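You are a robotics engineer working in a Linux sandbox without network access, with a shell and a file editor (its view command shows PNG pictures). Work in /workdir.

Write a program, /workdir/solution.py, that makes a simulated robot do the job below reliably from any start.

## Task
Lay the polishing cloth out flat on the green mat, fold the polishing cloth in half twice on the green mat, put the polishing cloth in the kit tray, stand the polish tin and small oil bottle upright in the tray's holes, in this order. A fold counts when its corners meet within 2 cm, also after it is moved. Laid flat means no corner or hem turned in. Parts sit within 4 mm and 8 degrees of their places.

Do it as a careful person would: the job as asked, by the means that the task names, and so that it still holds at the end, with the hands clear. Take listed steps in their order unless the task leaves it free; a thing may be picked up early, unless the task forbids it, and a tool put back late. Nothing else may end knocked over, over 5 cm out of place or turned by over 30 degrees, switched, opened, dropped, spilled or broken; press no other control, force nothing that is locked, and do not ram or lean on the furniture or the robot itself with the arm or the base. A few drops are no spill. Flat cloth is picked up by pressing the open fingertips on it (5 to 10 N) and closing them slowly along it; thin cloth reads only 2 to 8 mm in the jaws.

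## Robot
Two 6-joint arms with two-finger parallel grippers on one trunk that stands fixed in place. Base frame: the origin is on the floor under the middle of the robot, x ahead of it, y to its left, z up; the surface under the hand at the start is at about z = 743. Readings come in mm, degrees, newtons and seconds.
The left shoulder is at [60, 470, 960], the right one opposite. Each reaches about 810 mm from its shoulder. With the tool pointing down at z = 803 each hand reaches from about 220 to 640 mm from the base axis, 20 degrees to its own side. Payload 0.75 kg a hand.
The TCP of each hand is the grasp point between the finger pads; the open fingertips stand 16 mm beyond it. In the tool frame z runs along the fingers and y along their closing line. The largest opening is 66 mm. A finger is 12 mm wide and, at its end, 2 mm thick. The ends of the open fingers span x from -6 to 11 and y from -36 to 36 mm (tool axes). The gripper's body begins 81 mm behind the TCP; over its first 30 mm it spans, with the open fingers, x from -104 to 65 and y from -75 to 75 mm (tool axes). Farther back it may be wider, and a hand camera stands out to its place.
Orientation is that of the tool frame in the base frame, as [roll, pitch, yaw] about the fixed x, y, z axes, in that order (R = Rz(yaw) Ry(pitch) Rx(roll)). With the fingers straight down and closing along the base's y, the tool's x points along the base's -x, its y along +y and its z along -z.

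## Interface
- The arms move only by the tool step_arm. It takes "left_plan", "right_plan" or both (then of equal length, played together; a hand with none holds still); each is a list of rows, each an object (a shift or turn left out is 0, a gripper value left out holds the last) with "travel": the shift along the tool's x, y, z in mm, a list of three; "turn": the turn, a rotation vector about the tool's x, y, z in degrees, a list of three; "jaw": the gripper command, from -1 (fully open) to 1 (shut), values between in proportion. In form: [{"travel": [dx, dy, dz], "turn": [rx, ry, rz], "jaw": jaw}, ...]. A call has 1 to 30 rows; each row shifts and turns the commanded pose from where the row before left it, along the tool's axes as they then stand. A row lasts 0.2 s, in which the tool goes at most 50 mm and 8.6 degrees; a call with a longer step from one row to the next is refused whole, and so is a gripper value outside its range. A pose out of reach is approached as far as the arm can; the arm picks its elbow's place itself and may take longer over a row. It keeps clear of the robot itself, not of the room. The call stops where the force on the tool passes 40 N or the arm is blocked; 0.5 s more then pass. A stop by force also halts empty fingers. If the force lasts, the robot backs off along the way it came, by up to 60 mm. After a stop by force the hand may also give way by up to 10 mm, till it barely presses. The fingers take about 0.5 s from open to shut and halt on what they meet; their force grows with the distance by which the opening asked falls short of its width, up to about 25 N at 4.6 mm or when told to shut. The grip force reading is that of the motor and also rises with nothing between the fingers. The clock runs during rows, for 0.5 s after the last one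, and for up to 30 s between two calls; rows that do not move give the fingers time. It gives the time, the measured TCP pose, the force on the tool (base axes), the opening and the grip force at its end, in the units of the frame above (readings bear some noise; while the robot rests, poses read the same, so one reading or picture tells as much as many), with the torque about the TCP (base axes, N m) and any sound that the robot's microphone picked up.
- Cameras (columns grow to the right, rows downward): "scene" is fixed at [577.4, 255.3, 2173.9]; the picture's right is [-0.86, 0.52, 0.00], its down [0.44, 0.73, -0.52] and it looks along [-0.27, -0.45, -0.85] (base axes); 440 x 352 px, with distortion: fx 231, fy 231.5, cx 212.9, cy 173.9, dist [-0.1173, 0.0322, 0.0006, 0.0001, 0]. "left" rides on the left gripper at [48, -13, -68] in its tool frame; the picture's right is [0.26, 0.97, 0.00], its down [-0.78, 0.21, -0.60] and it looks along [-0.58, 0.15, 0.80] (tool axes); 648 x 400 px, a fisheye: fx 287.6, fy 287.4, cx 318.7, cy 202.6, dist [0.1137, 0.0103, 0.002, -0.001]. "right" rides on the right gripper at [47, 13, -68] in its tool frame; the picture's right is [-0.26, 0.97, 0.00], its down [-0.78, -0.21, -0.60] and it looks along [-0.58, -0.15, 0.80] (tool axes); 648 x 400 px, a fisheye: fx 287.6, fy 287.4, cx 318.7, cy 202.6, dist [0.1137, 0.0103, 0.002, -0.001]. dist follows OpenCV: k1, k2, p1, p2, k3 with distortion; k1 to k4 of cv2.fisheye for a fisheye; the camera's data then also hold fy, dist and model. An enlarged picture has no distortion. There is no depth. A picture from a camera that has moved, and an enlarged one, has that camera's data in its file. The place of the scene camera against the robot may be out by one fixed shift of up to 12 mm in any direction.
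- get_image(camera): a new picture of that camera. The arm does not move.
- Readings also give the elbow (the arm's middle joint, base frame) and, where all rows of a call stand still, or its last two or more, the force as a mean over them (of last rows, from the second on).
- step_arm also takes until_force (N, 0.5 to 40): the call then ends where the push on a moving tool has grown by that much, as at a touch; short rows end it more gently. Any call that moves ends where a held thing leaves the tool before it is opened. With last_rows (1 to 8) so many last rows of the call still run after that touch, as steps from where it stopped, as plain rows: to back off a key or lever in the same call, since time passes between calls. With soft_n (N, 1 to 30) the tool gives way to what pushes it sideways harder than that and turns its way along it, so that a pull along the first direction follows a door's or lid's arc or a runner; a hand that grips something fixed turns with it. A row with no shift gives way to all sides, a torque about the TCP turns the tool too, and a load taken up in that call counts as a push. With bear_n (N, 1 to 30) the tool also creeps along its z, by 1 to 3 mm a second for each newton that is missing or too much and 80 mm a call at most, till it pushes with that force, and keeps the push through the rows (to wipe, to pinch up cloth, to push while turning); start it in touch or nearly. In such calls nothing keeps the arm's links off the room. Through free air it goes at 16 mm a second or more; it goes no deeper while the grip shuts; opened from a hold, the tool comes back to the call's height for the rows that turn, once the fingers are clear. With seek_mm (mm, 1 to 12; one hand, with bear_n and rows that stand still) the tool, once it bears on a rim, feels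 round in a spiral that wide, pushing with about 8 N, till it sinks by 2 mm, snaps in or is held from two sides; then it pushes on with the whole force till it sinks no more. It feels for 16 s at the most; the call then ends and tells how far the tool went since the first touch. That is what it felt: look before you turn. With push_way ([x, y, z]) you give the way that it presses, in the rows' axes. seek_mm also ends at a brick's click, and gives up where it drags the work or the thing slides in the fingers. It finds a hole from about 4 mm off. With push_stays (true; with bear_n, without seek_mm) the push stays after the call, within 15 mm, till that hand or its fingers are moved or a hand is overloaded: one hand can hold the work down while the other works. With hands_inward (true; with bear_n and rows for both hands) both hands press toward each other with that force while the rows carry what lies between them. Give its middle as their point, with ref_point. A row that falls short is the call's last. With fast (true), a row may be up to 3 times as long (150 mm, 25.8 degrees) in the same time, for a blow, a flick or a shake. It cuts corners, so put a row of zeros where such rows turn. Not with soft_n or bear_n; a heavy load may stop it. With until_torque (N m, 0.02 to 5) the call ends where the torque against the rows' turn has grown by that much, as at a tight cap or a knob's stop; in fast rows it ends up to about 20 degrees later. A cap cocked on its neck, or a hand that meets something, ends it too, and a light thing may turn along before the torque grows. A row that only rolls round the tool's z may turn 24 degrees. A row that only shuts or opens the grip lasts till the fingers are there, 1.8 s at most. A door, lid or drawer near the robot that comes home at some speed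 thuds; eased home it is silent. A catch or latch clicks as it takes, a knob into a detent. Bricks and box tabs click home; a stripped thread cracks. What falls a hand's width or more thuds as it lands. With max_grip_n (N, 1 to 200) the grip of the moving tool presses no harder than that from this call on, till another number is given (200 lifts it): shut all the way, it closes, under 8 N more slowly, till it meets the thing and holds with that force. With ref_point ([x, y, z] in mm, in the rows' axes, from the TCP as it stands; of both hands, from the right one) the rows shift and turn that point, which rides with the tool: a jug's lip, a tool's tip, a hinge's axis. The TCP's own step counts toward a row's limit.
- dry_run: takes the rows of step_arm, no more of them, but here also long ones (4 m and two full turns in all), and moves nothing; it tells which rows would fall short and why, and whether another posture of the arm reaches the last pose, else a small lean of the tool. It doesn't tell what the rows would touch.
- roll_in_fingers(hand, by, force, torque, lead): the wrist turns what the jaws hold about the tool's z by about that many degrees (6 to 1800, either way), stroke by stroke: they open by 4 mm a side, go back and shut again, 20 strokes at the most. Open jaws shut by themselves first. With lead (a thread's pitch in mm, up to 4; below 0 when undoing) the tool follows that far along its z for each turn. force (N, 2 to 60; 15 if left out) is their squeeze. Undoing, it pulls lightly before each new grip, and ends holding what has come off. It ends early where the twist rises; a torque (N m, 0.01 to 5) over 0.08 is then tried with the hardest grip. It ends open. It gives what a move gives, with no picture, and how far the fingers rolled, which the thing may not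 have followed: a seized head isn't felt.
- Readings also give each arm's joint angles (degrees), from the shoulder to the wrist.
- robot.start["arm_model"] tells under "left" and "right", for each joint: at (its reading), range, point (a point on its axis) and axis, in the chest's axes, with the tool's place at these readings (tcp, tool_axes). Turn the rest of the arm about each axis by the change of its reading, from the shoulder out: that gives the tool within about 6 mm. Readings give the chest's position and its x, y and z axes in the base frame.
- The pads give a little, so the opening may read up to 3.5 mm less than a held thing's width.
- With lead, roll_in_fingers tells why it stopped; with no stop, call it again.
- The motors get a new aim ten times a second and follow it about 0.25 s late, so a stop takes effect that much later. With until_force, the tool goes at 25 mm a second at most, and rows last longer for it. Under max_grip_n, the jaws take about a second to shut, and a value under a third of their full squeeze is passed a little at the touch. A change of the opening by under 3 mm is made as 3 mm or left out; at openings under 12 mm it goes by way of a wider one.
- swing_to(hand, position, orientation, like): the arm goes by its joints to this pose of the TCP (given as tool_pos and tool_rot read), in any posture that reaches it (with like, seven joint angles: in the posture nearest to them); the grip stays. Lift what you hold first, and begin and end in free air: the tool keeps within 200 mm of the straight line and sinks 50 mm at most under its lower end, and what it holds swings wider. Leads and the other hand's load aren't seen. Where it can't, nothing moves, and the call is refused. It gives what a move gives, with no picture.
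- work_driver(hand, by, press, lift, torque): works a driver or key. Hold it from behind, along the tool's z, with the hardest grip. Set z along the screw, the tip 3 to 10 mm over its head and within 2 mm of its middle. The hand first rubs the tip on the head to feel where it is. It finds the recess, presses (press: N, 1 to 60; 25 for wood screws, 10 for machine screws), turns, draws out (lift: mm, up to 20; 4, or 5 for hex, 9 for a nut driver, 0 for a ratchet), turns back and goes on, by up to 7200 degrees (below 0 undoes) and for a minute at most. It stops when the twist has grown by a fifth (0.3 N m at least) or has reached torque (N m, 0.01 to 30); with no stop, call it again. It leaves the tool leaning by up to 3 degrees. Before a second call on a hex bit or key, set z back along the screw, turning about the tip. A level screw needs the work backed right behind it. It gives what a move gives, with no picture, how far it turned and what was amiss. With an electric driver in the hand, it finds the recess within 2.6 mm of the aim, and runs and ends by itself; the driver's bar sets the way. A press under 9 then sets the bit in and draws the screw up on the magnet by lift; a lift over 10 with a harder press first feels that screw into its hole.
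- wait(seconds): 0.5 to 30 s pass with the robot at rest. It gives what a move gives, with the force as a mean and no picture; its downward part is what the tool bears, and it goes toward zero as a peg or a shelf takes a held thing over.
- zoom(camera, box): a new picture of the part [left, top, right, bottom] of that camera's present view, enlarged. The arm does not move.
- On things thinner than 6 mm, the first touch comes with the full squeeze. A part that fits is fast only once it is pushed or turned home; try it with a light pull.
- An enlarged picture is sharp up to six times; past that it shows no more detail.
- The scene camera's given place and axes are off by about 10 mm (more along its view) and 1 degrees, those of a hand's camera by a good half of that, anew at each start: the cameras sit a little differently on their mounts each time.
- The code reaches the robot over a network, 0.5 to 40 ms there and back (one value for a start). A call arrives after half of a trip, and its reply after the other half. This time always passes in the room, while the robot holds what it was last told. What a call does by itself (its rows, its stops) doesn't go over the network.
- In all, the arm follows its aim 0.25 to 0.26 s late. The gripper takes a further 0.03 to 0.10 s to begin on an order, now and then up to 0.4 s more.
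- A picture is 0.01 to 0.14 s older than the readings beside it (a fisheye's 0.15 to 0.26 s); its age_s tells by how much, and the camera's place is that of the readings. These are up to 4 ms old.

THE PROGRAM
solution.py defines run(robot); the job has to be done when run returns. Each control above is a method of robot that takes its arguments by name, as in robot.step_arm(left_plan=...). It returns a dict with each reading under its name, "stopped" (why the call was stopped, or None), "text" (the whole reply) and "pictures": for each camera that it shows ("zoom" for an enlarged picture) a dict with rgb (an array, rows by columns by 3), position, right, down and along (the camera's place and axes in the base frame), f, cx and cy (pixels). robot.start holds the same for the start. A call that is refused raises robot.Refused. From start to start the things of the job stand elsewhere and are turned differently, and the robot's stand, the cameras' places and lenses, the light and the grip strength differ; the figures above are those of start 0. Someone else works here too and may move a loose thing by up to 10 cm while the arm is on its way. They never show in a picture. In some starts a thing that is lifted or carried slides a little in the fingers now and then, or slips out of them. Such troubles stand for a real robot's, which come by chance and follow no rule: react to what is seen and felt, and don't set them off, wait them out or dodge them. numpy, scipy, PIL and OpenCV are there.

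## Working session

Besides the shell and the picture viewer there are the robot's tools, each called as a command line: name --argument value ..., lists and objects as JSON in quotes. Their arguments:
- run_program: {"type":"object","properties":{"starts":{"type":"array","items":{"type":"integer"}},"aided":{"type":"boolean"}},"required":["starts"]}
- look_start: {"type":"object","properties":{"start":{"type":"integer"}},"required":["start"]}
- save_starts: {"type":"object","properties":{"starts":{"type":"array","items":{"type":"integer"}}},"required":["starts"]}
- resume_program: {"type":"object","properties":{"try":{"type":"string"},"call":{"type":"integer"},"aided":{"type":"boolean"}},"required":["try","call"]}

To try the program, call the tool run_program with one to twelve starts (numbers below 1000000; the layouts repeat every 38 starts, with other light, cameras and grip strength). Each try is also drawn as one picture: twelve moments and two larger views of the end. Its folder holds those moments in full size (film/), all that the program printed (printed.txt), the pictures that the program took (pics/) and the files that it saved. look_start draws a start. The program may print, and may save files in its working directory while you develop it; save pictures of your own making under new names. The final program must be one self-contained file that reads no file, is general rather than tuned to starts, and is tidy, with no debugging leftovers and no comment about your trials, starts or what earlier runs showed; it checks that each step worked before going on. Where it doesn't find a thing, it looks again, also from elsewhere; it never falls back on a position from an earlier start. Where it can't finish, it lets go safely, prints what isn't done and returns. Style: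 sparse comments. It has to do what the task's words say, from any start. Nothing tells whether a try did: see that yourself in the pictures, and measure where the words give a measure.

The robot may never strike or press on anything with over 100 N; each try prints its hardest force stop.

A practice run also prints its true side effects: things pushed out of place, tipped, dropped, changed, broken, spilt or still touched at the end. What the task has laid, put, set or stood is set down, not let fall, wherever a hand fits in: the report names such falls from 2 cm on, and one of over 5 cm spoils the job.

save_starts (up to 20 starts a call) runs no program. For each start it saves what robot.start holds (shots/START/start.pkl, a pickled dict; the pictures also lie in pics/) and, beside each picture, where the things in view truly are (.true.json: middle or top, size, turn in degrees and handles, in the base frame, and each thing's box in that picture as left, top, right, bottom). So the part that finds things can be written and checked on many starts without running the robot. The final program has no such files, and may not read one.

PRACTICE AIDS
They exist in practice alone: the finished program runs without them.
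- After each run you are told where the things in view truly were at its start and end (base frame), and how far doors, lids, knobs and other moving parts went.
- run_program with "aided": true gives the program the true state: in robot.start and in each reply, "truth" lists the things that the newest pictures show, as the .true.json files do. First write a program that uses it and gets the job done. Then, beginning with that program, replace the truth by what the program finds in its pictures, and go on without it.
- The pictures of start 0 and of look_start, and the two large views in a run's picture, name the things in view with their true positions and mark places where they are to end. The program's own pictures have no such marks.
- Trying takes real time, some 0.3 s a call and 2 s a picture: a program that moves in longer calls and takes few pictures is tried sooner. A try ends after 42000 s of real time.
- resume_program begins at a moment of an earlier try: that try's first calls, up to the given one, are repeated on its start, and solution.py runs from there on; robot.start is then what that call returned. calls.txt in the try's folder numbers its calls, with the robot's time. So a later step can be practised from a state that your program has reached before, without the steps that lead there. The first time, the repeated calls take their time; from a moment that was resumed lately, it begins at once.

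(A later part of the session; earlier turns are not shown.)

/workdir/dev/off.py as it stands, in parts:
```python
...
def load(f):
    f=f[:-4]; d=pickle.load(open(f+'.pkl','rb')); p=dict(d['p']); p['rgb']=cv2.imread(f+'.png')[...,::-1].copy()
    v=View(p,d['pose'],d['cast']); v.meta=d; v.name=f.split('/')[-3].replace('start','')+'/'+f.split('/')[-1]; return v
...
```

```bash
cd /workdir; cat src/e_clothsight.py src/f_cloth.py
```

```text
# ---------------------------------------------------------------- seeing the cloth

class ClothMap:
    """A view laid onto the mat's plane at 1 mm a pixel, with the cloth and its hem marked."""

    HALF = 360
    LEVEL = 2.0

    def __init__(self, view, centre=(0, 0)):
        self.view = view
        self.origin = np.round(centre[:2]) - self.HALF
        places = np.moveaxis(np.mgrid[:2 * self.HALF, :2 * self.HALF], 0, -1) + self.origin
        pixels = view.project(np.dstack([places, np.full(places.shape[:2], self.LEVEL)])).astype(np.float32)
        layers = np.dstack([view.over_red, view.over_blue, view.light]).astype(np.float32)
        self.over_red, self.over_blue, self.light = cv2.split(cv2.remap(layers, pixels, None, cv2.INTER_LINEAR))
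        warm = (self.over_blue - self.over_red > 0.72) & (self.over_red < 0.1) & (self.light > 2.9)
        yellow = warm & (self.over_blue > 0.85) & (self.over_red > -0.35)
        labels, count = ndimage.label(warm)
        votes = np.bincount(labels[yellow], minlength=count + 1)
        self.cloth = (votes > max(150, 0.02 * votes.max()))[labels]
        self.bare = ~self.cloth & (self.light > 2.9) & ((self.over_red > 0.3) | (self.light > 4.3))
        self.area = self.cloth.sum()
        redness = -self.over_red / np.maximum(self.over_blue - self.over_red, 0.5)
        self.redness = redness - (np.median(redness[self.cloth]) if self.area else 0)
        self.hem = np.clip((self.redness - 0.05) / 0.12, 0, 1) * grow(self.cloth, 1)

    def sample(self, layer, points):
        index = np.moveaxis(np.asarray(points) - self.origin, -1, 0)
        return ndimage.map_coordinates(np.asarray(layer, np.float32), index, order=1)

    def points(self):
        return np.argwhere(self.cloth) + self.origin

    def outline(self):
        """The outline at 1 mm steps, anticlockwise, with its inward normals."""
        contours, _ = cv2.findContours(self.cloth.astype(np.uint8), cv2.RETR_EXTERNAL, cv2.CHAIN_APPROX_NONE)
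        ring = max(contours, key=cv2.contourArea)[:, 0, ::-1].astype(np.float32)
        ring = ring if cv2.contourArea(ring, True) > 0 else ring[::-1]
        ring = ndimage.gaussian_filter1d(ring, 1.2, axis=0, mode="wrap")
        run = np.r_[0, np.cumsum(norm(np.diff(ring, axis=0)))]
        ring = np.stack([np.interp(np.arange(run[-1]), run, c) for c in ring.T], 1) + self.origin
        return ring, perp(unit(np.roll(ring, -4, 0) - np.roll(ring, 4, 0)))

    def holds(self):
        """Places on the outline to pinch: its tips, and spots along the hem."""
        ring, inward = self.outline()
        depths = np.arange(1, 5)[:, None, None]
        hem = self.sample(self.hem, ring + depths * inward).max(0)
        bare = self.sample(self.bare, ring - (2 * depths + 2) * inward).max(0)
        ahead, behind = (np.roll(ring, 18 * s, 0) - np.roll(ring, 4 * s, 0) for s in (-1, 1))
        angle = (bearing(behind) - bearing(ahead)) % 360
        sharp = (bearing(np.roll(ring, 9, 0) - ring) - bearing(np.roll(ring, -9, 0) - ring)) % 360
        tips = (sharp == ndimage.minimum_filter1d(sharp, 21, mode="wrap")) & (sharp < 140)
        spots = (np.arange(len(ring)) % 8 == 0) & (np.abs(angle - 175) < 35)
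        flaws = np.maximum(self.hem, np.clip(np.hypot(*np.gradient(blur(self.light, 1.0))) / 0.06 - 0.5, 0, 1))
        flaws = np.where(self.cloth, flaws, 1)
        found = []
        for i in np.flatnonzero(tips | spots):
            sides = [np.arange(i + 3 * s, i + 24 * s, s) % len(ring) for s in (-1, 1)]
            if min(bare[side].mean() for side in sides) < 0.5:
                continue
            middle = bearing(ahead[i]) + angle[i] / 2
            fan = heading(middle + np.linspace(-0.4, 0.4, 7) * angle[i]) * np.arange(0, 24, 3)[:, None, None]
            inner = ring[i] + heading(middle) * (12 if tips[i] else 9) + fan
            hemmed = np.prod([hem[side].mean() for side in sides]) ** 0.5
            square = np.exp(-((angle[i] - 88) / 40) ** 2 - (max(sharp[i] - angle[i] - 12, 0) / 25) ** 2)
            plain = np.exp(-3 * self.sample(flaws, inner).mean())
            if tips[i]:
                plain *= np.exp(-1.5 * self.sample(flaws, inner + 0.8 * fan).mean())
            found.append(Hold(at(ring[i], self.LEVEL), heading(middle), tips[i], hemmed, tips[i] * hemmed * square, plain))
        return found


class Hold:
    """A place to pinch, with how much it looks like hem, like a corner and like one flat layer."""

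    def __init__(self, point, inward, tip=True, hem=1.0, corner=1.0, plain=1.0):
        self.point, self.inward, self.tip = point, inward, tip
        self.hem, self.corner, self.plain = hem, corner, plain
        self.sure = False
        self.depth = 8.0 if tip else 3.0

    @property
    def grade(self):
        """How likely a pinch here takes one corner alone."""
        return self.corner * (0.35 + 0.65 * self.plain) * (1 if self.sure else 0.6) * np.exp(-(self.point[2] / 40) ** 2)


def matched_holds(first, second):
    """The holds of two maps; those that both show get their true place."""
    holds = [first.holds(), second.holds()]
    levels = np.arange(0, 46.0)[:, None]

    def ray(sheet, hold):
        eye = sheet.view.pose[:3, 3]
        return hold.point + (eye - hold.point) * (levels - hold.point[2]) / (eye[2] - hold.point[2])

    pairs = []
    for a, b in itertools.product(*[[hold for hold in side if hold.tip] for side in holds]):
        one, two = ray(first, a), ray(second, b)
        k = np.argmin(norm(one - two))
        if norm(one[k] - two[k]) < 4.5 and a.inward @ b.inward > 0.6:
            pairs.append((norm(one[k] - two[k]) + 0.1 * k, a, b, (one[k] + two[k]) / 2))
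    for _, a, b, point in sorted(pairs, key=lambda pair: pair[0]):
        if not a.sure and b in holds[1]:
            holds[1].remove(b)
            a.point, a.inward, a.sure = point, unit(a.inward + b.inward), True
            for name in ("hem", "corner", "plain"):
                low, high = sorted((getattr(a, name), getattr(b, name)))
                setattr(a, name, 0.3 * low + 0.7 * high)
    for side, other in zip(holds, (second, first)):
        rim = cKDTree(other.outline()[0])
        for hold in side:
            hold.sure = hold.sure or rim.query(hold.point[:2])[0] < 3.5
    return holds[0] + holds[1]


class Patch:
    """The cloth as a four-sided patch, from maps that share their origin."""

    def __init__(self, sheets):
        whole = copy.copy(sheets[0])
        whole.cloth = np.any([sheet.cloth for sheet in sheets], 0)
        whole.cloth &= ~np.any([shrink(sheet.bare, 1) for sheet in sheets], 0)
        whole.hem = np.max([sheet.hem for sheet in sheets], 0)
        ring, inward = whole.outline()
        box = cv2.boxPoints(cv2.minAreaRect(ring.astype(np.float32)))
        index = np.sort([np.argmax(ring @ (corner - box.mean(0))) for corner in box])
        self.whole = whole
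        self.corners = ring[index]
        self.centre = self.corners.mean(0)
        self.sides = norm(np.roll(self.corners, -1, 0) - self.corners)
        self.area = whole.cloth.sum()
        hem = whole.sample(whole.hem, ring + np.arange(0, 6)[:, None, None] * inward).max(0)
        self.hemless = (ndimage.uniform_filter1d(hem, 5, mode="wrap") < 0.4).sum()
        self.inner_hem = (shrink(whole.cloth, 11) & (whole.hem > 0.7)).sum()
        ahead, behind = (ring[(index + 25 * s) % len(ring)] - self.corners for s in (1, -1))
        self.angles = (bearing(behind) - bearing(ahead)) % 360

    @property
    def flat(self):
        return (self.sides.min() > 0.945 * CLOTH and self.area > 0.96 * CLOTH ** 2 and self.hemless < 25
                and self.inner_hem < 15)
# ---------------------------------------------------------------- handling the cloth

DIAGONAL = CLOTH * 2 ** 0.5
PINCH_GAP = 28.0


def ring_of(centre, radius, z=0.0):
    return np.c_[centre[:2] + radius * heading(np.arange(0, 360, 30)), np.full(12, z)]


class ClothWork:
    """Looks at the cloth, pinches it and carries it."""

    def __init__(self, rig):
        self.rig = rig
        self.arms = rig.arms
        self.front = (self.arms["left"].root + self.arms["right"].root) / 2 + [370, 0]
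        self.twists = {}
        self.missed = []

    def lookout(self, hand, centre, radius, turn=0.0, distance=470.0, others=None):
        """A pose from which the hand sees this patch of the mat past the other arm."""
        rig, arm, other = self.rig, self.arms[hand], self.arms[OTHER[hand]]
        yaws, slants = np.meshgrid(turn + np.arange(-30, 31, 10), np.arange(24, 64, 4))
        poses = rig.viewpoint(hand, at(centre, 0), distance, arm.outward(centre) + yaws.ravel(), slants.ravel(), 115)
        joints = other.solve(others[other.hand]) if others else other.goal
        eyes = (poses @ arm.eye)[:, None, None, :3, 3]
        sights = unit(ring_of(centre, 0.7 * radius)[:, None] - eyes)
        hidden = (norm(np.cross(other.balls(joints) - eyes, sights)) < other.RADII).any(-1).mean(-1)
        room = rig.apart({hand: arm.solve(poses), other.hand: joints})
        cost = slants.ravel() + 0.5 * np.abs(yaws.ravel() - turn) + 60 * hidden + np.maximum(60 - room, 0)
        ok = rig.feasible({hand: poses, **(others or {})})
        return poses[ok][np.argmin(cost[ok])] if ok.any() else None

    def map_from(self, hand, centre, radius):
        view = self.rig.look(hand)
        sheet = ClothMap(view, centre)
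        if sheet.area < 1500:
            return None
        points = sheet.points()
        hull = cv2.convexHull(points[norm(points - centre) < radius + 130].astype(np.float32))
        if hull is None:
            return sheet
        return ClothMap(self.rig.zoom(hand, view, np.vstack([ring_of(p, 30) for p in hull[:, 0]])), centre)

    def survey(self, hands=HANDS, centre=np.zeros(2), radius=230):
        """Maps of the cloth from two sides, by both hands or twice by one."""
        sheets = []
        if len(hands) == 2:
            poses = {"left": self.arms["left"].home}
            for hand in ("right", "left", "right"):
                pose = self.lookout(hand, centre, radius, 0, 240 + radius, {OTHER[hand]: poses[OTHER[hand]]})
                poses[hand] = self.arms[hand].home if pose is None else pose
            self.rig.swing(poses, dict.fromkeys(hands, FULL_GAP))
            sheets = [self.map_from(hand, centre, radius) for hand in hands]
        for turn in (-50, 50) if len(hands) == 1 else ():
            pose = self.lookout(hands[0], centre, radius, turn, 240 + radius)
            if pose is not None:
                self.rig.swing({hands[0]: pose}, {hands[0]: FULL_GAP})
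                sheets.append(self.map_from(hands[0], centre, radius))
        return [sheet for sheet in sheets if sheet and sheet.area > 1500]

    def clear_above(self, hand, poses):
        """Which poses the hand can go straight down to, with the other one at rest."""
        away = {OTHER[hand]: self.arms[OTHER[hand]].home}
        return np.all([self.rig.feasible({hand: shifted(poses, z * UP), **away}) for z in (-6, 65)], 0)

    def pinch_options(self, hand, hold, alone=True):
        """Poses that pinch a hold, the best first, and their costs."""
        arm = self.arms[hand]
        turns, tilts = (a.ravel() for a in np.meshgrid(np.arange(-75, 76, 15), np.arange(0, 43, 6)))
        yaws = arm.outward(hold.point) + turns
        sideways = np.abs(heading(yaws) @ hold.inward)
        depth = hold.depth + 5 * sideways
        points = np.c_[hold.point[:2] + depth[:, None] * hold.inward, 7 * np.sin(np.radians(tilts))]
        poses = hand_pose(points, yaws, tilts)
        away = {OTHER[hand]: self.arms[OTHER[hand]].home} if alone else {}
        ok = np.all([self.rig.feasible({hand: shifted(poses, z * UP), **away}) for z in (-4, 65)], 0)
        cost = (tilts / 60) ** 2 + (turns / 200) ** 2
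        order = np.flatnonzero(ok)[np.argsort(cost[ok])]
        return poses[order], cost[order]

    def pair_options(self, holds):
        """Pairs of poses that pinch the two ends of an edge, the best first, with their costs."""
        along = unit(holds["left"].point - holds["right"].point)
        poses, costs = zip(*(self.pinch_options(hand, holds[hand]) for hand in HANDS))
        if not all(map(len, poses)):
            return []
        costs = [cost + 0.6 * (T[:, :3, 1] @ along) ** 2 for T, cost in zip(poses, costs)]
        joints = [self.arms[hand].solve(T) for hand, T in zip(HANDS, poses)]
        total = costs[0][:, None] + costs[1]
        pairs = np.argwhere(self.rig.apart({"left": joints[0][:, None], "right": joints[1]}) > 12)
        pairs = sorted(pairs, key=lambda pair: total[tuple(pair)])
        return [(total[i, j], {"left": poses[0][i], "right": poses[1][j]}) for i, j in pairs]

    def pinch(self, poses):
        """Presses the fingertips on the cloth and closes them; tells whether all hold some."""
        rig = self.rig

        def above(height):
            return {hand: shifted(T, height * UP) for hand, T in poses.items()}

        rig.swing(above(65), dict.fromkeys(poses, PINCH_GAP))
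        rig.move(above(14), 70)
        rig.trim(poses)
        rig.move(above(-4), 24)
        closing = np.r_[np.linspace(PINCH_GAP, 0, 6)[1:], 0]
        if rig.move(above(-6), 1.7, dict.fromkeys(poses, closing)):
            rig.move(above(-5), 10, dict.fromkeys(poses, 0))
        rig.move(above(20), 60, dict.fromkeys(poses, 0))
        return self.holding(poses)

    def take(self, hands, holds, worth):
        """Pinches the best of the holds with one of the hands; returns the hand and the hold."""
        choices = []
        for hold in sorted((hold for hold in holds if worth(hold) > 0), key=worth)[-14:]:
            tried = sum(norm(hold.point - point) < 25 for point in self.missed)
            for hand in hands:
                poses, costs = self.pinch_options(hand, hold, len(hands) == 2)
                if len(poses):
                    choices.append((worth(hold) - 0.3 * costs[0] - 0.5 * tried, hand, poses[0], hold))
        if not choices:
            return None, None
        _, hand, pose, hold = max(choices, key=lambda choice: choice[0])
        if len(hands) == 2:
            self.rig.withdraw([OTHER[hand]])
        if not self.pinch({hand: pose}):
            self.missed.append(hold.point)
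            self.release([hand])
            return None, None
        self.twists[hand] = self.arms[hand].yaw(pose) - bearing(hold.inward)
        return hand, hold

    def holding(self, hands):
        return all(self.arms[hand].gap > 0.4 for hand in hands)

    def carry(self, points, turns=None, speed=150.0):
        """Takes the fingertips through their points; tells whether they still hold the cloth."""
        ways = {hand: self.arms[hand].carrying(self.arms[hand].target, way, turns[hand] if turns else 0)
                for hand, way in points.items()}
        return not self.rig.move(ways, speed, ease=True) and self.holding(points)

    def release(self, hands):
        poses = {hand: self.arms[hand].target for hand in hands}
        self.rig.move({hand: shifted(T, UP) for hand, T in poses.items()}, 1.7, dict.fromkeys(hands, [14, 24, 34]))
        self.rig.move({hand: shifted(T, 50 * UP) for hand, T in poses.items()}, 90, ease=True)

    def trail(self, hand, twist):
        """Hangs the cloth from one hand and draws it out on the mat; returns where its wide end lies."""
        arm, side = self.arms[hand], SIDE[hand]
        x = np.clip(self.front[0], -90, 20)
        y = side * max(side * arm.root[1] - np.sqrt(750 ** 2 - (x - arm.root[0]) ** 2), -180 - 20 * side)
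        start, last = np.array([x, y, DIAGONAL + 10]), 200.0 if side > 0 else -270.0
        end = np.array([x, last, max(80.0, (DIAGONAL + 35 - abs(last - y)) / 0.75)])
        here = arm.target[:3, 3]
        turn = arm.outward((start + end) / 2) + twist - arm.yaw(arm.target)
        wide = np.array([x, y + side * 130])
        rise = at(0.6 * here[:2] + 0.4 * wide, max(here[2], 260))
        if self.carry({hand: [rise, at((rise + start) / 2, start[2]), start]}, {hand: [turn / 2, turn, turn]}, 190):
            self.carry({hand: [start + [0, side * 60, -45], end]}, speed=130)
        return wide

    def drape(self, span, start, end, yaws):
        """Hangs the cloth taut between both hands above start and draws it down onto the mat to end."""
        left, right = (self.arms[hand].target[:3, 3] for hand in HANDS)
        share = np.linspace(0, 1, 13)[1:]
        early = np.minimum(1.5 * share, 1)
        middles = (left + right) / 2 + (start - (left + right) / 2) * np.c_[share ** 2, share, early]
        first = bearing(left - right)
        halves = unit(np.c_[heading(first + wrap(90 - first) * early), unit(left - right)[2] * (1 - early)]) / 2
        halves *= np.interp(share, [0, 0.5, 1], [norm(left - right), min(norm(left - right), span - 50), span])[:, None]
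        turns = {hand: (yaws[hand] - arm.yaw(arm.target)) * early for hand, arm in self.arms.items()}
        if not self.carry({hand: middles + SIDE[hand] * halves for hand in HANDS}, turns):
            return False
        self.rig.pause()
        taut = norm((self.arms["left"].pose - self.arms["right"].pose)[:3, 3])
        halves = np.minimum(taut + np.array([[30], [16], [12]]), span) * [0, 0.5, 0]
        way = np.array([start - [60, 0, 45], end + [45, 0, 30], end])
        return self.carry({hand: way + SIDE[hand] * halves for hand in HANDS}, speed=110)

    def lay_out(self):
        """Lays the cloth flat from its two held corners, toward the robot."""
        free = MAT_HALF - CLOTH / 2 - 22
        place = np.clip(self.front, -free, [free[0], 20])
        start, end = at(place + [CLOTH / 2 + 45, 0], CLOTH + 10), at(place - [CLOTH / 2 - 18, 0], 8)
        yaws = {}
        for hand, arm in self.arms.items():
            out = arm.outward(place + [0, SIDE[hand] * CLOTH / 2])
            yaws[hand] = out + np.clip(wrap(self.twists[hand] - SIDE[hand] * 90 - out), -125, 125)
        return self.drape(CLOTH + 8, start, end, yaws)

    def take_neighbour(self, holder, place, hem_will_do):
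        """The free hand pinches a corner next to the held one, or else a spot on a far hem."""
        hand, held = OTHER[holder], self.arms[holder].pose[:3, 3]
        sheets = self.survey([hand], place, 170)
        if len(sheets) < 2:
            return None

        def worth(hold):
            distance = norm(hold.point - held) / CLOTH
            if np.any(np.abs(hold.point[:2]) > MAT_HALF - 15):
                return 0
            if hold.tip:
                return (0.65 < distance < 1.02 and hold.grade > 0.45) * (0.6 + hold.grade)
            usable = hem_will_do and hold.sure and hold.hem > 0.7 and 1.0 < distance < 1.23
            return usable * (hold.plain - 3 * abs(distance - 1.1) - 0.3)

        return self.take([hand], matched_holds(*sheets), worth)[1]

    def find_neighbour(self, holder):
        """With one corner held, works the next one free and pinches it."""
        hand = OTHER[holder]
        for twist in (0, 70, -70, 110, -30):
            self.rig.withdraw([hand])
            place = self.trail(holder, SIDE[holder] * twist)
            if not self.holding([holder]):
                return False
            hold = self.take_neighbour(holder, place, True)
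            if hold and not hold.tip:
                span = min(norm((self.arms["left"].pose - self.arms["right"].pose)[:3, 3]) + 60, 430)
                place = np.clip(self.front + [20, 0], [-10, -35], [55, 195 - span / 2])
                near = max(-160.0, self.front[0] - 170)
                end = np.array([near, place[1], max(50.0, 260 - (place[0] - near))])
                if self.drape(span, at(place + [50, 0], 300), end, {h: -SIDE[h] * 45 for h in HANDS}):
                    self.release([hand])
                    hold = self.take_neighbour(holder, place, False)
            if hold and hold.tip:
                return self.holding(HANDS)
            if not self.holding([holder]):
                return False
        return False

    def take_edge(self, holds):
        """Pinches two free corners that share an edge, if there are such; tells whether it tried."""
        choices = []
        for pair in itertools.permutations([hold for hold in holds if hold.grade > 0.4], 2):
            line = (pair[0].point - pair[1].point)[:2]
            facing = min(-pair[0].inward @ unit(line), pair[1].inward @ unit(line))
            if 0.8 < norm(line) / CLOTH < 1.05 and facing > 0.3 and abs(pair[0].inward @ pair[1].inward) < 0.7:
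                for cost, poses in self.pair_options(dict(zip(HANDS, pair)))[:1]:
                    if unit(line)[1] > -0.3:
                        choices.append((pair[0].grade + pair[1].grade - 0.3 * cost, poses, bearing(line)))
        if not choices:
            return False
        _, poses, line = max(choices, key=lambda choice: choice[0])
        self.twists = {hand: self.arms[hand].yaw(T) - line - 90 - 90 * SIDE[hand] for hand, T in poses.items()}
        self.pinch(poses)
        return True

    def spread(self):
        """Works the cloth till it lies flat on the mat."""
        for _ in range(10):
            sheets = self.survey()
            patch = Patch(sheets)
            if patch.flat:
                return patch
            holds = matched_holds(*sheets)
            if self.take_edge(holds):
                ready = self.holding(HANDS)
            else:
                hand, _ = self.take(HANDS, holds, lambda hold: hold.grade)
                ready = hand and self.find_neighbour(hand)
            if ready:
                self.lay_out()
            self.release([hand for hand in HANDS if self.arms[hand].gap < 20] or HANDS)
        raise Failure("the cloth could not be laid flat")

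    def ridge_poses(self, ends):
        """The cost and the poses of the best two-handed pinch at the ends of a line across the cloth."""
        flips, skews, tilts = (a.ravel() for a in np.meshgrid([0, 180], np.arange(-20, 21, 10), np.arange(-36, 43, 6)))
        poses, costs = {}, []
        for hand in HANDS:
            inward = unit(ends[OTHER[hand]] - ends[hand])
            yaws = bearing(inward) + flips + skews
            points = ends[hand] + 9 * inward + 4 * np.sign(tilts)[:, None] * heading(yaws)
            options = hand_pose(np.c_[points, 7 * np.abs(np.sin(np.radians(tilts)))], yaws, tilts)
            ok = self.clear_above(hand, options)
            poses[hand] = options[ok]
            costs.append(((tilts / 40) ** 2 + (skews / 25) ** 2 + (self.arms[hand].solve(options)[:, 5] / 200) ** 6)[ok])
        left, right = (self.arms[hand].solve(poses[hand]) for hand in HANDS)
        total = np.add.outer(*costs) + 99 * (self.rig.apart({"left": left[:, None], "right": right}) < 16)
        if total.min(initial=99) >= 99:
            return 99, None
        return total.min(), {hand: poses[hand][i] for hand, i in zip(HANDS, np.unravel_index(total.argmin(), total.shape))}
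```

```bash
cd /workdir; for f in dev/hook.py dev/dry.py dev/off.py dev/e8.py dev/e10.py dev/e11.py dev/t20.py dev/ed.py dev/z.py dev/zs.py dev/m.py; do echo "#### $f"; cat $f; done
```

```text
#### dev/hook.py

# ======== development hooks (never part of the final program)
import pickle, time, os, sys, traceback
np.set_printoptions(precision=1,suppress=True,linewidth=200)
class Spy:
    def __init__(s,robot):
        s.r=robot; s.start=robot.start; s.Refused=robot.Refused; s.last=dict(robot.start); s.n=0; s.f=open('log.txt','w'); s.t0=time.time(); s.rig=None; s.mat=None
        os.makedirs('v',exist_ok=True); s.note_truth(robot.start)
    def note_truth(s,r):
        for t in r.get('truth',[]):
            if t['name']=='green mat': s.mat=np.array(t['top'])
    def __getattr__(s,name):
        def f(**k):
            r=getattr(s.r,name)(**k); s.n+=1; s.last.update(r); s.note_truth(r)
            if name in('get_image','zoom'): s.pic=list(r['pictures'].values())[0]
            if r.get('stopped'): s.log('STOP',r['stopped'][:200])
            return r
        return f
    def log(s,*a): print('[%d t%.0f r%.0f]'%(s.n,s.last.get('clock',0),time.time()-s.t0),*a,file=s.f,flush=True)
    def truth(s,name='polishing cloth',key='own_corners'):
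        for t in s.last.get('truth',[]):
            if t['name']==name and key in t:
                v=np.array(t[key]); return v-s.mat if v.ndim and v.shape[-1]==3 and key!='size' else v
SPY=None
def log(*a): SPY.log(*a)
def _dump(kind,hand,view):
    p={k:v for k,v in SPY.pic.items() if k!='rgb'}
    cv2.imwrite('v/%04d_%s.png'%(SPY.n,hand),view.rgb[...,::-1])
    pickle.dump(dict(p=p,pose=view.pose,cast=view.cast,hand=hand,kind=kind,truth=SPY.last.get('truth'),mat=SPY.mat,arms={h:(a.pose,a.gap,a.eye) for h,a in SPY.rig.arms.items()},stack=[f.name for f in traceback.extract_stack()[-7:-2]]),open('v/%04d_%s.pkl'%(SPY.n,hand),'wb'))
_look,_zoom=Rig.look,Rig.zoom
def look_(self,hand,*a,**k):
    arm=self.arms[hand]; before=arm.pose@arm.eye; n=len(self.calibration.shots[hand]); tip=np.linalg.inv(arm.eye)
    v=_look(self,hand,*a,**k); _dump('look',hand,v)
    d=((v.pose-before)@tip)[:3,3]
    if VERB or norm(d)>3 and n>6: log('look',hand,'learnt' if len(self.calibration.shots[hand])>n else 'NOT learnt',d)
    return v
def zoom_(self,hand,*a,**k):
    v=_zoom(self,hand,*a,**k); _dump('zoom',hand,v); return v
Rig.look,Rig.zoom=look_,zoom_
VERB=False
def checkpoint(rig,tag,**extra):
    d={k:v for k,v in rig.__dict__.items() if k!='robot'}
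    pickle.dump((d,SPY.n,SPY.mat,SPY.start,extra),open('ck_%d.pkl'%SPY.n,'wb')); log('CHECKPOINT',tag)
def begin(robot,ck=None):
    global SPY
    SPY=Spy(robot)
    if ck is None: rig=Rig(SPY); extra={}
    else:
        d,SPY.n,SPY.mat,SPY.start,extra=_Un(open('/workdir/runs/'+ck,'rb')).load()
        rig=Rig.__new__(Rig); rig.__dict__.update(d); rig.robot=SPY
    SPY.rig=rig; SPY.extra=extra
    return rig
class _Un(pickle.Unpickler):
    def find_class(s,m,n): return globals()[n] if n in globals() and isinstance(globals()[n],type) and not m.startswith(('numpy','scipy')) else super().find_class(m,n)
import types as _t
_m=_t.ModuleType('devmod'); sys.modules['devmod']=_m
for _k,_v in list(globals().items()):
    if isinstance(_v,type) and _v.__module__==Rig.__module__ and _v is not Rig: _v.__module__='devmod'; setattr(_m,_k,_v)
Rig.__module__='devmod'; _m.Rig=Rig
def snap(tag='',c=(0,0,60),half=(270,270,80)):
    """scene zoom for my own eyes"""
    p=SPY.start['pictures']['scene']; T=SPY.rig.arms['left'].base@camera_frame(p)
    u=Lens(p).pixels(apply(np.linalg.inv(T),np.array(c)+np.array(list(itertools.product((-1,1),repeat=3)))*half))
    m=u.mean(0); u=m+(u-m)*.72
    r=SPY.zoom(camera='scene',box=[int(x) for x in (*np.maximum(u.min(0),0),*np.minimum(u.max(0),[440,352]))])
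    os.makedirs('s',exist_ok=True); cv2.imwrite('s/%04d_%s.png'%(SPY.n,tag),r['pictures']['zoom']['rgb'][...,::-1])
    t=SPY.truth()
    log('snap',tag,None if t is None else t.astype(int).tolist(),SPY.truth(key='lies_open'),'gaps',[a.gap for a in SPY.rig.arms.values()])
def true_things(rig):
    for t in SPY.start.get('truth',[]):
        if 'foot_top_z' in t and t['name'] in('polish tin','small oil bottle'): rig.things[t['name']]=((np.array(t['centre'])-SPY.mat)[:2],np.array(t['size'][:2])/2,t['foot_top_z'][1]-743)
    rig.things['tray']=(np.array([-40,-385.]),np.array([155,116.]),27)
def guarded(f):
    def run(robot):
        try: f(robot)
        except Exception as e:
            log(traceback.format_exc()); print('EXC',repr(e)[:200])
    return run
def traced(cls,name,fmt=None):
    f=getattr(cls,name)
    def g(self,*a,**k):
        r=f(self,*a,**k); log(name,fmt(self,r,*a) if fmt else r); return r
    setattr(cls,name,g)
def hs(k): return k and '%s in%d tip%d c%.2f p%.2f s%d'%(k.point.astype(int),bearing(k.inward),k.tip,k.corner,k.plain,k.sure)
def gaps_(): return [a.gap for a in SPY.rig.arms.values()]
traced(ClothWork,'take',lambda s,r,*a:(r[0],hs(r[1])))
traced(ClothWork,'pinch',lambda s,r,P,*a:(r,gaps_(),[(h,T[:3,3].astype(int).tolist(),int(bearing(-T[:2,0])),int(np.degrees(np.arccos(-T[2,2])))) for h,T in P.items()]))
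traced(ClothWork,'drape',lambda s,r,span,*a:(r,int(span),int(norm((s.arms['left'].pose-s.arms['right'].pose)[:3,3])),gaps_()))
def ps(P): return 'flat' if P.flat else 'NOTFLAT',P.sides,P.angles,P.area**.5,P.hemless,P.inner_hem,P.centre
_send=Rig.send
def send_(self,joints,*a,**k):
    r=_send(self,joints,*a,**k)
    with open('send.pkl','ab') as f:
        for h in joints:
            m=self.arms[h]; pickle.dump(dict(n=SPY.n,h=h,cmd=m.command,q=m.joints,goal=m.goal,lead=m.lead,F=m.force,gap=m.gap,T=m.target,P=m.pose,stop=r,rows=np.array(joints[h]),by=[x.name for x in traceback.extract_stack()[-7:-1]]),f)
    return r
Rig.send=send_
_pi=Patch.__init__
def pi_(s,*a,**k): _pi(s,*a,**k); t=SPY.truth(); log('patch',*ps(s),None if t is None else t.astype(int).tolist(),SPY.truth(key='lies_open'))
Patch.__init__=pi_
_rel=ClothWork.release
def rel_(s,hands,*a,**k):
    if len(hands)==2 and SNAP: snap('rel')
    return _rel(s,hands,*a,**k)
ClothWork.release=rel_; SNAP=True
_feas=Rig.feasible
def feas_(s,poses,slack=0.0):
    ok=_feas(s,poses,slack)
    if slack and not np.all(ok):
        J={h:s.arms[h].solve(T) for h,T in poses.items()}; i=np.argmin(ok)
        log('INFEASIBLE rows',np.flatnonzero(~ok),'of',len(ok),'apart %.0f'%s.apart(J).min(),[(h,T[i,:3,3],J[h][i],'m%.0f r%.0f'%(s.arms[h].margin(T).min(),s.room(h,J[h]).min())) for h,T in poses.items()])
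    return ok
Rig.feasible=feas_
#### dev/dry.py
# kinematic stand-in for resumed experiments: dry.py run  (exec solution.py; pictures are the start's)
import sys,os,pickle,glob,types,numpy as np
os.makedirs('/tmp/dry',exist_ok=True); os.chdir('/tmp/dry')
G={'__name__':'sol'}; exec(compile(open('/workdir/solution.py').read(),'/workdir/solution.py','exec'),G)
meta=pickle.load(open(sorted(f for f in glob.glob('/workdir/runs/%s/v/*.pkl'%sys.argv[1]) if int(os.path.basename(f)[:4])<=int(sys.argv[2]))[-1],'rb'))
class R:
    start={}; Refused=Exception
    def __getattr__(s,n):
        def f(**k):
            r={'stopped':None,'truth':meta['truth']}; spy=G['SPY']
            for h in('left','right'):
                for row in k.get(h+'_plan',[]):
                    assert np.linalg.norm(row['travel'])<=50 and np.linalg.norm(row['turn'])<=8.6,row
                    if 'jaw' in row: spy.rig.arms[h].gap=max(2,33*(1-row['jaw']))
                spy.rig.arms[h].joints=spy.rig.arms[h].goal.copy()
            if 'camera' in k: r['pictures']={('zoom' if n=='zoom' else k['camera']):dict(spy.start['pictures'][k['camera']],rgb=np.zeros((400,648,3),np.uint8))}
            return r
        return f
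G['run'](R()); print(open('log.txt').read()[-int(sys.argv[3]) if len(sys.argv)>3 else -500:])
#### dev/off.py
import sys,glob,pickle,os,time
sys.path.insert(0,'/workdir'); sys.path.insert(0,'/workdir/dev')
from full import *
from mont import mont
np.set_printoptions(precision=2,suppress=True,linewidth=190)
def load(f):
    f=f[:-4]; d=pickle.load(open(f+'.pkl','rb')); p=dict(d['p']); p['rgb']=cv2.imread(f+'.png')[...,::-1].copy()
    v=View(p,d['pose'],d['cast']); v.meta=d; v.name=f.split('/')[-3].replace('start','')+'/'+f.split('/')[-1]; return v
def meta(f): return pickle.load(open(f[:-4]+'.pkl','rb'))
def files(pat,kind=None,fn=None):
    return [f for f in sorted(glob.glob('/workdir/runs/'+pat+'/v/*.pkl')) if (kind is None or meta(f)['kind']==kind) and (fn is None or fn in meta(f)['stack'])]
def truth(v,name='polishing cloth',key='own_corners'):
    for t in v.meta['truth'] or []:
        if t['name']==name and key in t:
            x=np.array(t[key]); return x-v.meta['mat'] if x.ndim and x.shape[-1]==3 else x
def line(im,v,a,b,col,n=60):
    for u in v.project(np.linspace(a,b,n)): cv2.circle(im,(int(u[0]),int(u[1])),1,col,-1)
def show(ims,cols,w,h,labels=None,name='a'): cv2.imwrite('/workdir/pics/%s.png'%name,mont(ims,cols,w,h,labels))
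def sends(run):
    f=open('/workdir/runs/%s/send.pkl'%run,'rb'); o=[]
    while 1:
        try: o.append(pickle.load(f))
        except EOFError: return o
import types,full
_m=types.ModuleType('devmod'); sys.modules['devmod']=_m; _m.__dict__.update(full.__dict__)
def rig_of(run,k=-1):
    f=sorted(glob.glob('/workdir/runs/%s/ck_*.pkl'%run),key=lambda f:int(f.split('_')[-1][:-4]))[k]
    r=Rig.__new__(Rig); r.__dict__.update(pickle.load(open(f,'rb'))[0]); return r
def yt(T): return int(bearing(-T[:2,0])),int(np.degrees(np.arccos(-T[2,2])))
import json
def ideal(s):
    st=pickle.load(open('/workdir/shots/%d/start.pkl'%s,'rb')); rig=Rig(types.SimpleNamespace(start=st)); T={}
    for f in glob.glob('/workdir/shots/%d/pics/*.true.json'%s):
        for t in json.load(open(f))['things']: T.setdefault(t['name'],{}).update(t)
    if 'green mat' not in T: return None
    mat=np.array(T['green mat']['top']); rig.mat=mat
    for a in rig.arms.values(): a.base=frame(-mat); a.goal=a.solve(a.home)
    for n in('polish tin','small oil bottle'):
        if n in T: t=T[n]; rig.things[n]=((np.array(t['centre'])-mat)[:2],np.array(t['size'][:2])/2,t['foot_top_z'][1]-743)
    rig.things['tray']=(np.array([-40,-385.]),np.array([155,116.]),27); return rig
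#### dev/e8.py
def bar(rows,grips):
    # rows: x y z bearing span pitch
    return {h:np.array([frame(at(np.array(r[:2])+SIDE[h]*r[4]/2*heading(r[3]),r[2]),rot_z(r[3])@turn_about(0,r[5])@grips[h]) for r in rows]) for h in HANDS}
def lift_fold(rig,W,L,R,tilt,half,centre,b1,sign,tag):
    c,T=W.ridge_poses({'left':L,'right':R}); L,R=(T[h][:2,3] for h in HANDS); b0=bearing(L-R); span=norm(L-R); m=(L+R)/2
    grips={h:rot_z(-b0)@T[h][:3,:3] for h in HANDS}
    W.pinch(T); snap(tag+'0')
    for h in HANDS: v=rig.look(h,False); rig.zoom(h,v,ring_of(rig.arms[h].pose[:3,3],35,15))
    rig.move(rig.steer(bar([(*m,half+15,b0,span+4,0)],grips)),90,ease=True); snap(tag+'1')
    d=sign*perp(heading(b1)); s=centre-d*(half/2+45); e=centre+d*(half/2-8)
    rig.move(rig.steer(bar(np.linspace((*m,half+15,b0,span+4,0),(*s,half+10,b1,span+4,0),7)[1:],grips)),110,ease=True); snap(tag+'2')
    rig.move(rig.steer(bar([(*(s+d*70),half-35,b1,span+4,0)],grips)),70); snap(tag+'3')
    rig.move(rig.steer(bar([(*(e-d*40),35,b1,span+4,-sign*15),(*e,12,b1,span+2,-sign*25)],grips)),70); snap(tag+'4')
    rig.move({h:shifted(a.target,at(d*6,1)) for h,a in rig.arms.items()},10,dict.fromkeys(HANDS,[14,22,28]))
    rig.move(rig.steer({h:[shifted(a.target,at(d*30,5)),shifted(a.target,at(d*35,55))] for h,a in rig.arms.items()}),70)
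    rig.withdraw(); snap(tag+'5'); return Patch(W.survey(HANDS,centre,170))
@guarded
def run(robot):
    global SNAP
    rig=begin(robot,'018_start4/ck_128.pkl'); W=ClothWork(rig); SNAP=False; P=np.array([[-215,33],[65,-134],[146,1],[-134,168.]])
    M=(P+np.roll(P,1,0))/2; M=M[np.argsort(norm(P-np.roll(P,1,0)))[2:]]; R,L=M[np.argsort(M[:,1])]
    P=lift_fold(rig,W,L,R,-6,163,np.array([-60,-10.]),65,1,'b').corners
    checkpoint(rig,'f2',P=P)
#### dev/e10.py
def film(rig,V):
    rig.pause()
    for h in V:
        a=rig.arms[h]; V[h].pose=a.pose@a.eye; rig.zoom(h,V[h],ring_of(a.pose[:3,3],30,a.pose[2,3]*.7+4))
    log('film',[(float(a.pose[2,3].round(1)),float(a.force[2]),a.gap) for a in rig.arms.values()][0],SPY.truth().astype(int).tolist())
@guarded
def run(robot):
    global SNAP
    rig=begin(robot,'018_start4/ck_128.pkl'); W=ClothWork(rig); SNAP=False; h='left'; rig.withdraw(['right'])
    for s,inset,gap,press in((135,2,28,13),(45,7,50,13)):
        t=SPY.truth(); a,b=(np.array([-134,168.]),np.array([146,1.])) if t is None else (t[0,:2],t[1,:2]); u=unit(b-a); d=-perp(u)
        P=lambda z:{h:hand_pose(at(a+s*u+inset*d,z),bearing(d))}
        rig.swing(P(65),{h:gap}); rig.move(P(16),70); rig.trim([h]); V={h:rig.look(h,False)}
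        rig.move(P(-press),24); film(rig,V)
        for G in([.85,.7,.55,.4],[.25,.1,0,0]):
            if rig.move(P(-press),12,{h:gap*np.array(G)},rest=3): rig.move(P(-press),12,{h:gap*G[-1]})
            film(rig,V)
        rig.move(P(20),50,{h:0}); film(rig,V)
        rig.move(P(-2),40); rig.move(P(-2),40,{h:gap*np.array([.3,.6,.9])},rest=2); rig.move(P(40),60)
#### dev/e11.py
@guarded
def run(robot):
    rig=begin(robot,'018_start4/ck_128.pkl'); rig.withdraw(); D=[]
    for pts,tw,tilt in(([(120,170),(120,-190)],0,0),([(-190,200),(-150,-170)],60,0),([(180,150),(180,-170)],0,30)):
        P=lambda z,dx=0,dy=0:{h:hand_pose(at(p,z)+[dx,dy,0],rig.arms[h].outward(p)+tw,tilt) for h,p in zip(HANDS,pts)}
        if not rig.feasible(P(0)): tilt=14
        rig.swing(P(65),dict.fromkeys(HANDS,0)); rig.move(P(16),70); rig.trim(HANDS)
        for a in((8,),(-2,),(-6,),(-12,),(-18,),(-12,),(-12,3,0),(-12,-3,0),(-12,0,3),(-12,0,-3),(20,),(60,)):
            rig.move(P(*a),20); rig.pause(.6)
            for h,m in rig.arms.items(): D.append(dict(h=h,a=a,cmd=m.command,q=m.joints,goal=m.goal,F=m.force,M=SPY.last[h+'_ft_torque'],d=(m.pose-P(0)[h])[:3,3]))
    pickle.dump(D,open('k.pkl','wb'))
#### dev/t20.py
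from off import *
rig=rig_of('018_start4'); D=pickle.load(open('/workdir/runs/023_start4/k.pkl','rb'))
for h in HANDS:
    arm=rig.arms[h]; S=[s for s in D if s['h']==h]
    q=np.array([s['q'] for s in S]); e=np.array([s['cmd']-s['q'] for s in S]); F=np.array([s['F'] for s in S]); M=np.array([s['M'] for s in S])
    T=arm.chain(q); Ts=[arm.chain(q+1e-3*np.eye(6)[i]) for i in range(6)]
    J=np.stack([((t-T)@frame(-TIP*UP))[:,:3,3]/1e-3 for t in Ts],1); Wv=np.stack([vec_rot(t[:,:3,:3]@np.swapaxes(T[:,:3,:3],1,2))/1e-3 for t in Ts],1)
    tau=-np.einsum('nij,nj->ni',J,F)*57.3/1000-np.einsum('nij,nj->ni',Wv,M)
    for b in range(3):
        k=slice(12*b,12*b+12); print(h,b,' '.join('%.3f(%.2f,r%.2f)'%(*np.polyfit(tau[k,i],e[k,i],1),np.corrcoef(tau[k,i],e[k,i])[0,1]) for i in range(6)))
    for s in S[:6]+S[12:18]: print(s['a'],s['d'],s['F'])
#### dev/ed.py
def rep(f,old,new,n=1):
    f='/workdir/'+f; s=open(f).read(); assert s.count(old)>=1,('missing',old[:60]); assert n is None or s.count(old)==n,('many',old[:60]); open(f,'w').write(s.replace(old,new))
def cut(f,a,b,new):
    f='/workdir/'+f; s=open(f).read(); i=s.index(a); j=s.index(b,i+1) if b else len(s); open(f,'w').write(s[:i]+new+s[j:])
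def add(f,new): open('/workdir/'+f,'a').write(new)
#### dev/z.py
from off import *
F=sorted(files(sys.argv[1],'zoom'),key=lambda f:f[-8:]); F=F[eval('slice(%s)'%sys.argv[4])] if len(sys.argv)>4 else F
show([cv2.imread(f[:-3]+'png')[::-1,::-1] for f in F],int(sys.argv[2]),int(sys.argv[3]),int(sys.argv[3]),[os.path.basename(f)[:-4] for f in F])
#### dev/zs.py
from off import *
# zs.py run cols size : snaps and zooms in call order
F=sorted([f[:-3]+'png' for f in files(sys.argv[1],'zoom')]+glob.glob('/workdir/runs/%s/s/*.png'%sys.argv[1]),key=os.path.basename)
F=F[eval('slice(%s)'%sys.argv[4])] if len(sys.argv)>4 else F
show([cv2.imread(f)[::-1,::-1] if '/v/' in f else cv2.imread(f) for f in F],int(sys.argv[2]),int(sys.argv[3]),int(sys.argv[3]),[os.path.basename(f)[:-4] for f in F])
#### dev/m.py
import sys,glob,cv2,os
sys.path.insert(0,'/workdir')
from mont import mont
# usage: m.py out cols w h files...
out,cols,w,h=sys.argv[1],int(sys.argv[2]),int(sys.argv[3]),int(sys.argv[4])
fs=sys.argv[5:]
cv2.imwrite(out,mont([cv2.imread(f) for f in fs],cols,w,h,[os.path.basename(f)[:-4] for f in fs]))
```

```bash
cd /workdir; ls start0/pics runs/022_start4 runs/018_start4 runs/018_start4/s runs/021_start4/s; python3 - <<'P'
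import json,glob
T={}
for f in glob.glob('/workdir/shots/4/pics/*.true.json'):
    d=json.load(open(f)); print(f,[k for k in d if k!='things'])
    for t in d['things']: T.setdefault(t['name'],{}).update(t)
for k,v in T.items():
    if any(w in k for w in('tray','tin','bottle','cloth','mat')): print(v)
P
```

```text
runs/018_start4:
calls.txt
ck_128.pkl
film
film.png
log.txt
pics
printed.txt
s
send.pkl
solution.py
v

runs/018_start4/s:
0110_a0.png
0112_a1.png
0114_a2.png
0116_a3.png
0118_a4.png
0122_a5.png

runs/021_start4/s:
0148_0.png
0150_b1.png
0155_b4.png
0159_b5.png

runs/022_start4:
calls.txt
film
film.png
log.txt
pics
printed.txt
send.pkl
solution.py
v

start0/pics:
000_left.json
000_left.png
000_right.json
000_right.png
000_scene.json
000_scene.png
/workdir/shots/4/pics/000_scene.true.json ['time_s']
/workdir/shots/4/pics/000_right.true.json ['time_s']
/workdir/shots/4/pics/000_left.true.json ['time_s']
{'name': 'polishing cloth', 'centre': [576.0, -12.0, 758.0], 'corners': [[678.0, -125.0, 745.0], [614.0, 100.0, 759.0], [504.0, 33.0, 744.0], [581.0, -147.0, 755.0]], 'top_z': 803.0, 'own_corners': [[541.0, 92.0, 748.0], [565.0, -12.0, 744.0], [678.0, -125.0, 745.0], [504.0, 33.0, 744.0]], 'lies_open': 0.26, 'box': [117, 131, 250, 233]}
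{'name': 'green mat', 'top': [493.0, -19.0, 743.0], 'size': [476.0, 456.0], 'yaw': -90.0}
{'name': 'kit tray', 'top': [414.0, -404.0, 745.0], 'size': [232.0, 310.0, 30.0], 'yaw': -90.0, 'centre': [453.0, -404.0, 755.0], 'tilt': 0, 'foot_top_z': [740.0, 770.0], 'box': [-61, -76, 85, 180]}
{'name': 'polish tin', 'centre': [419.0, 273.0, 754.0], 'size': [55.0, 55.0, 28.0], 'yaw': 114.0, 'tilt': 0, 'foot_top_z': [740.0, 768.0], 'box': [371, 121, 417, 168]}
{'name': 'small oil bottle', 'centre': [293.0, 301.0, 777.0], 'size': [32.0, 32.0, 75.0], 'yaw': 128.0, 'tilt': 0, 'foot_top_z': [740.0, 815.0], 'box': [440, 46, 491, 90]}
```

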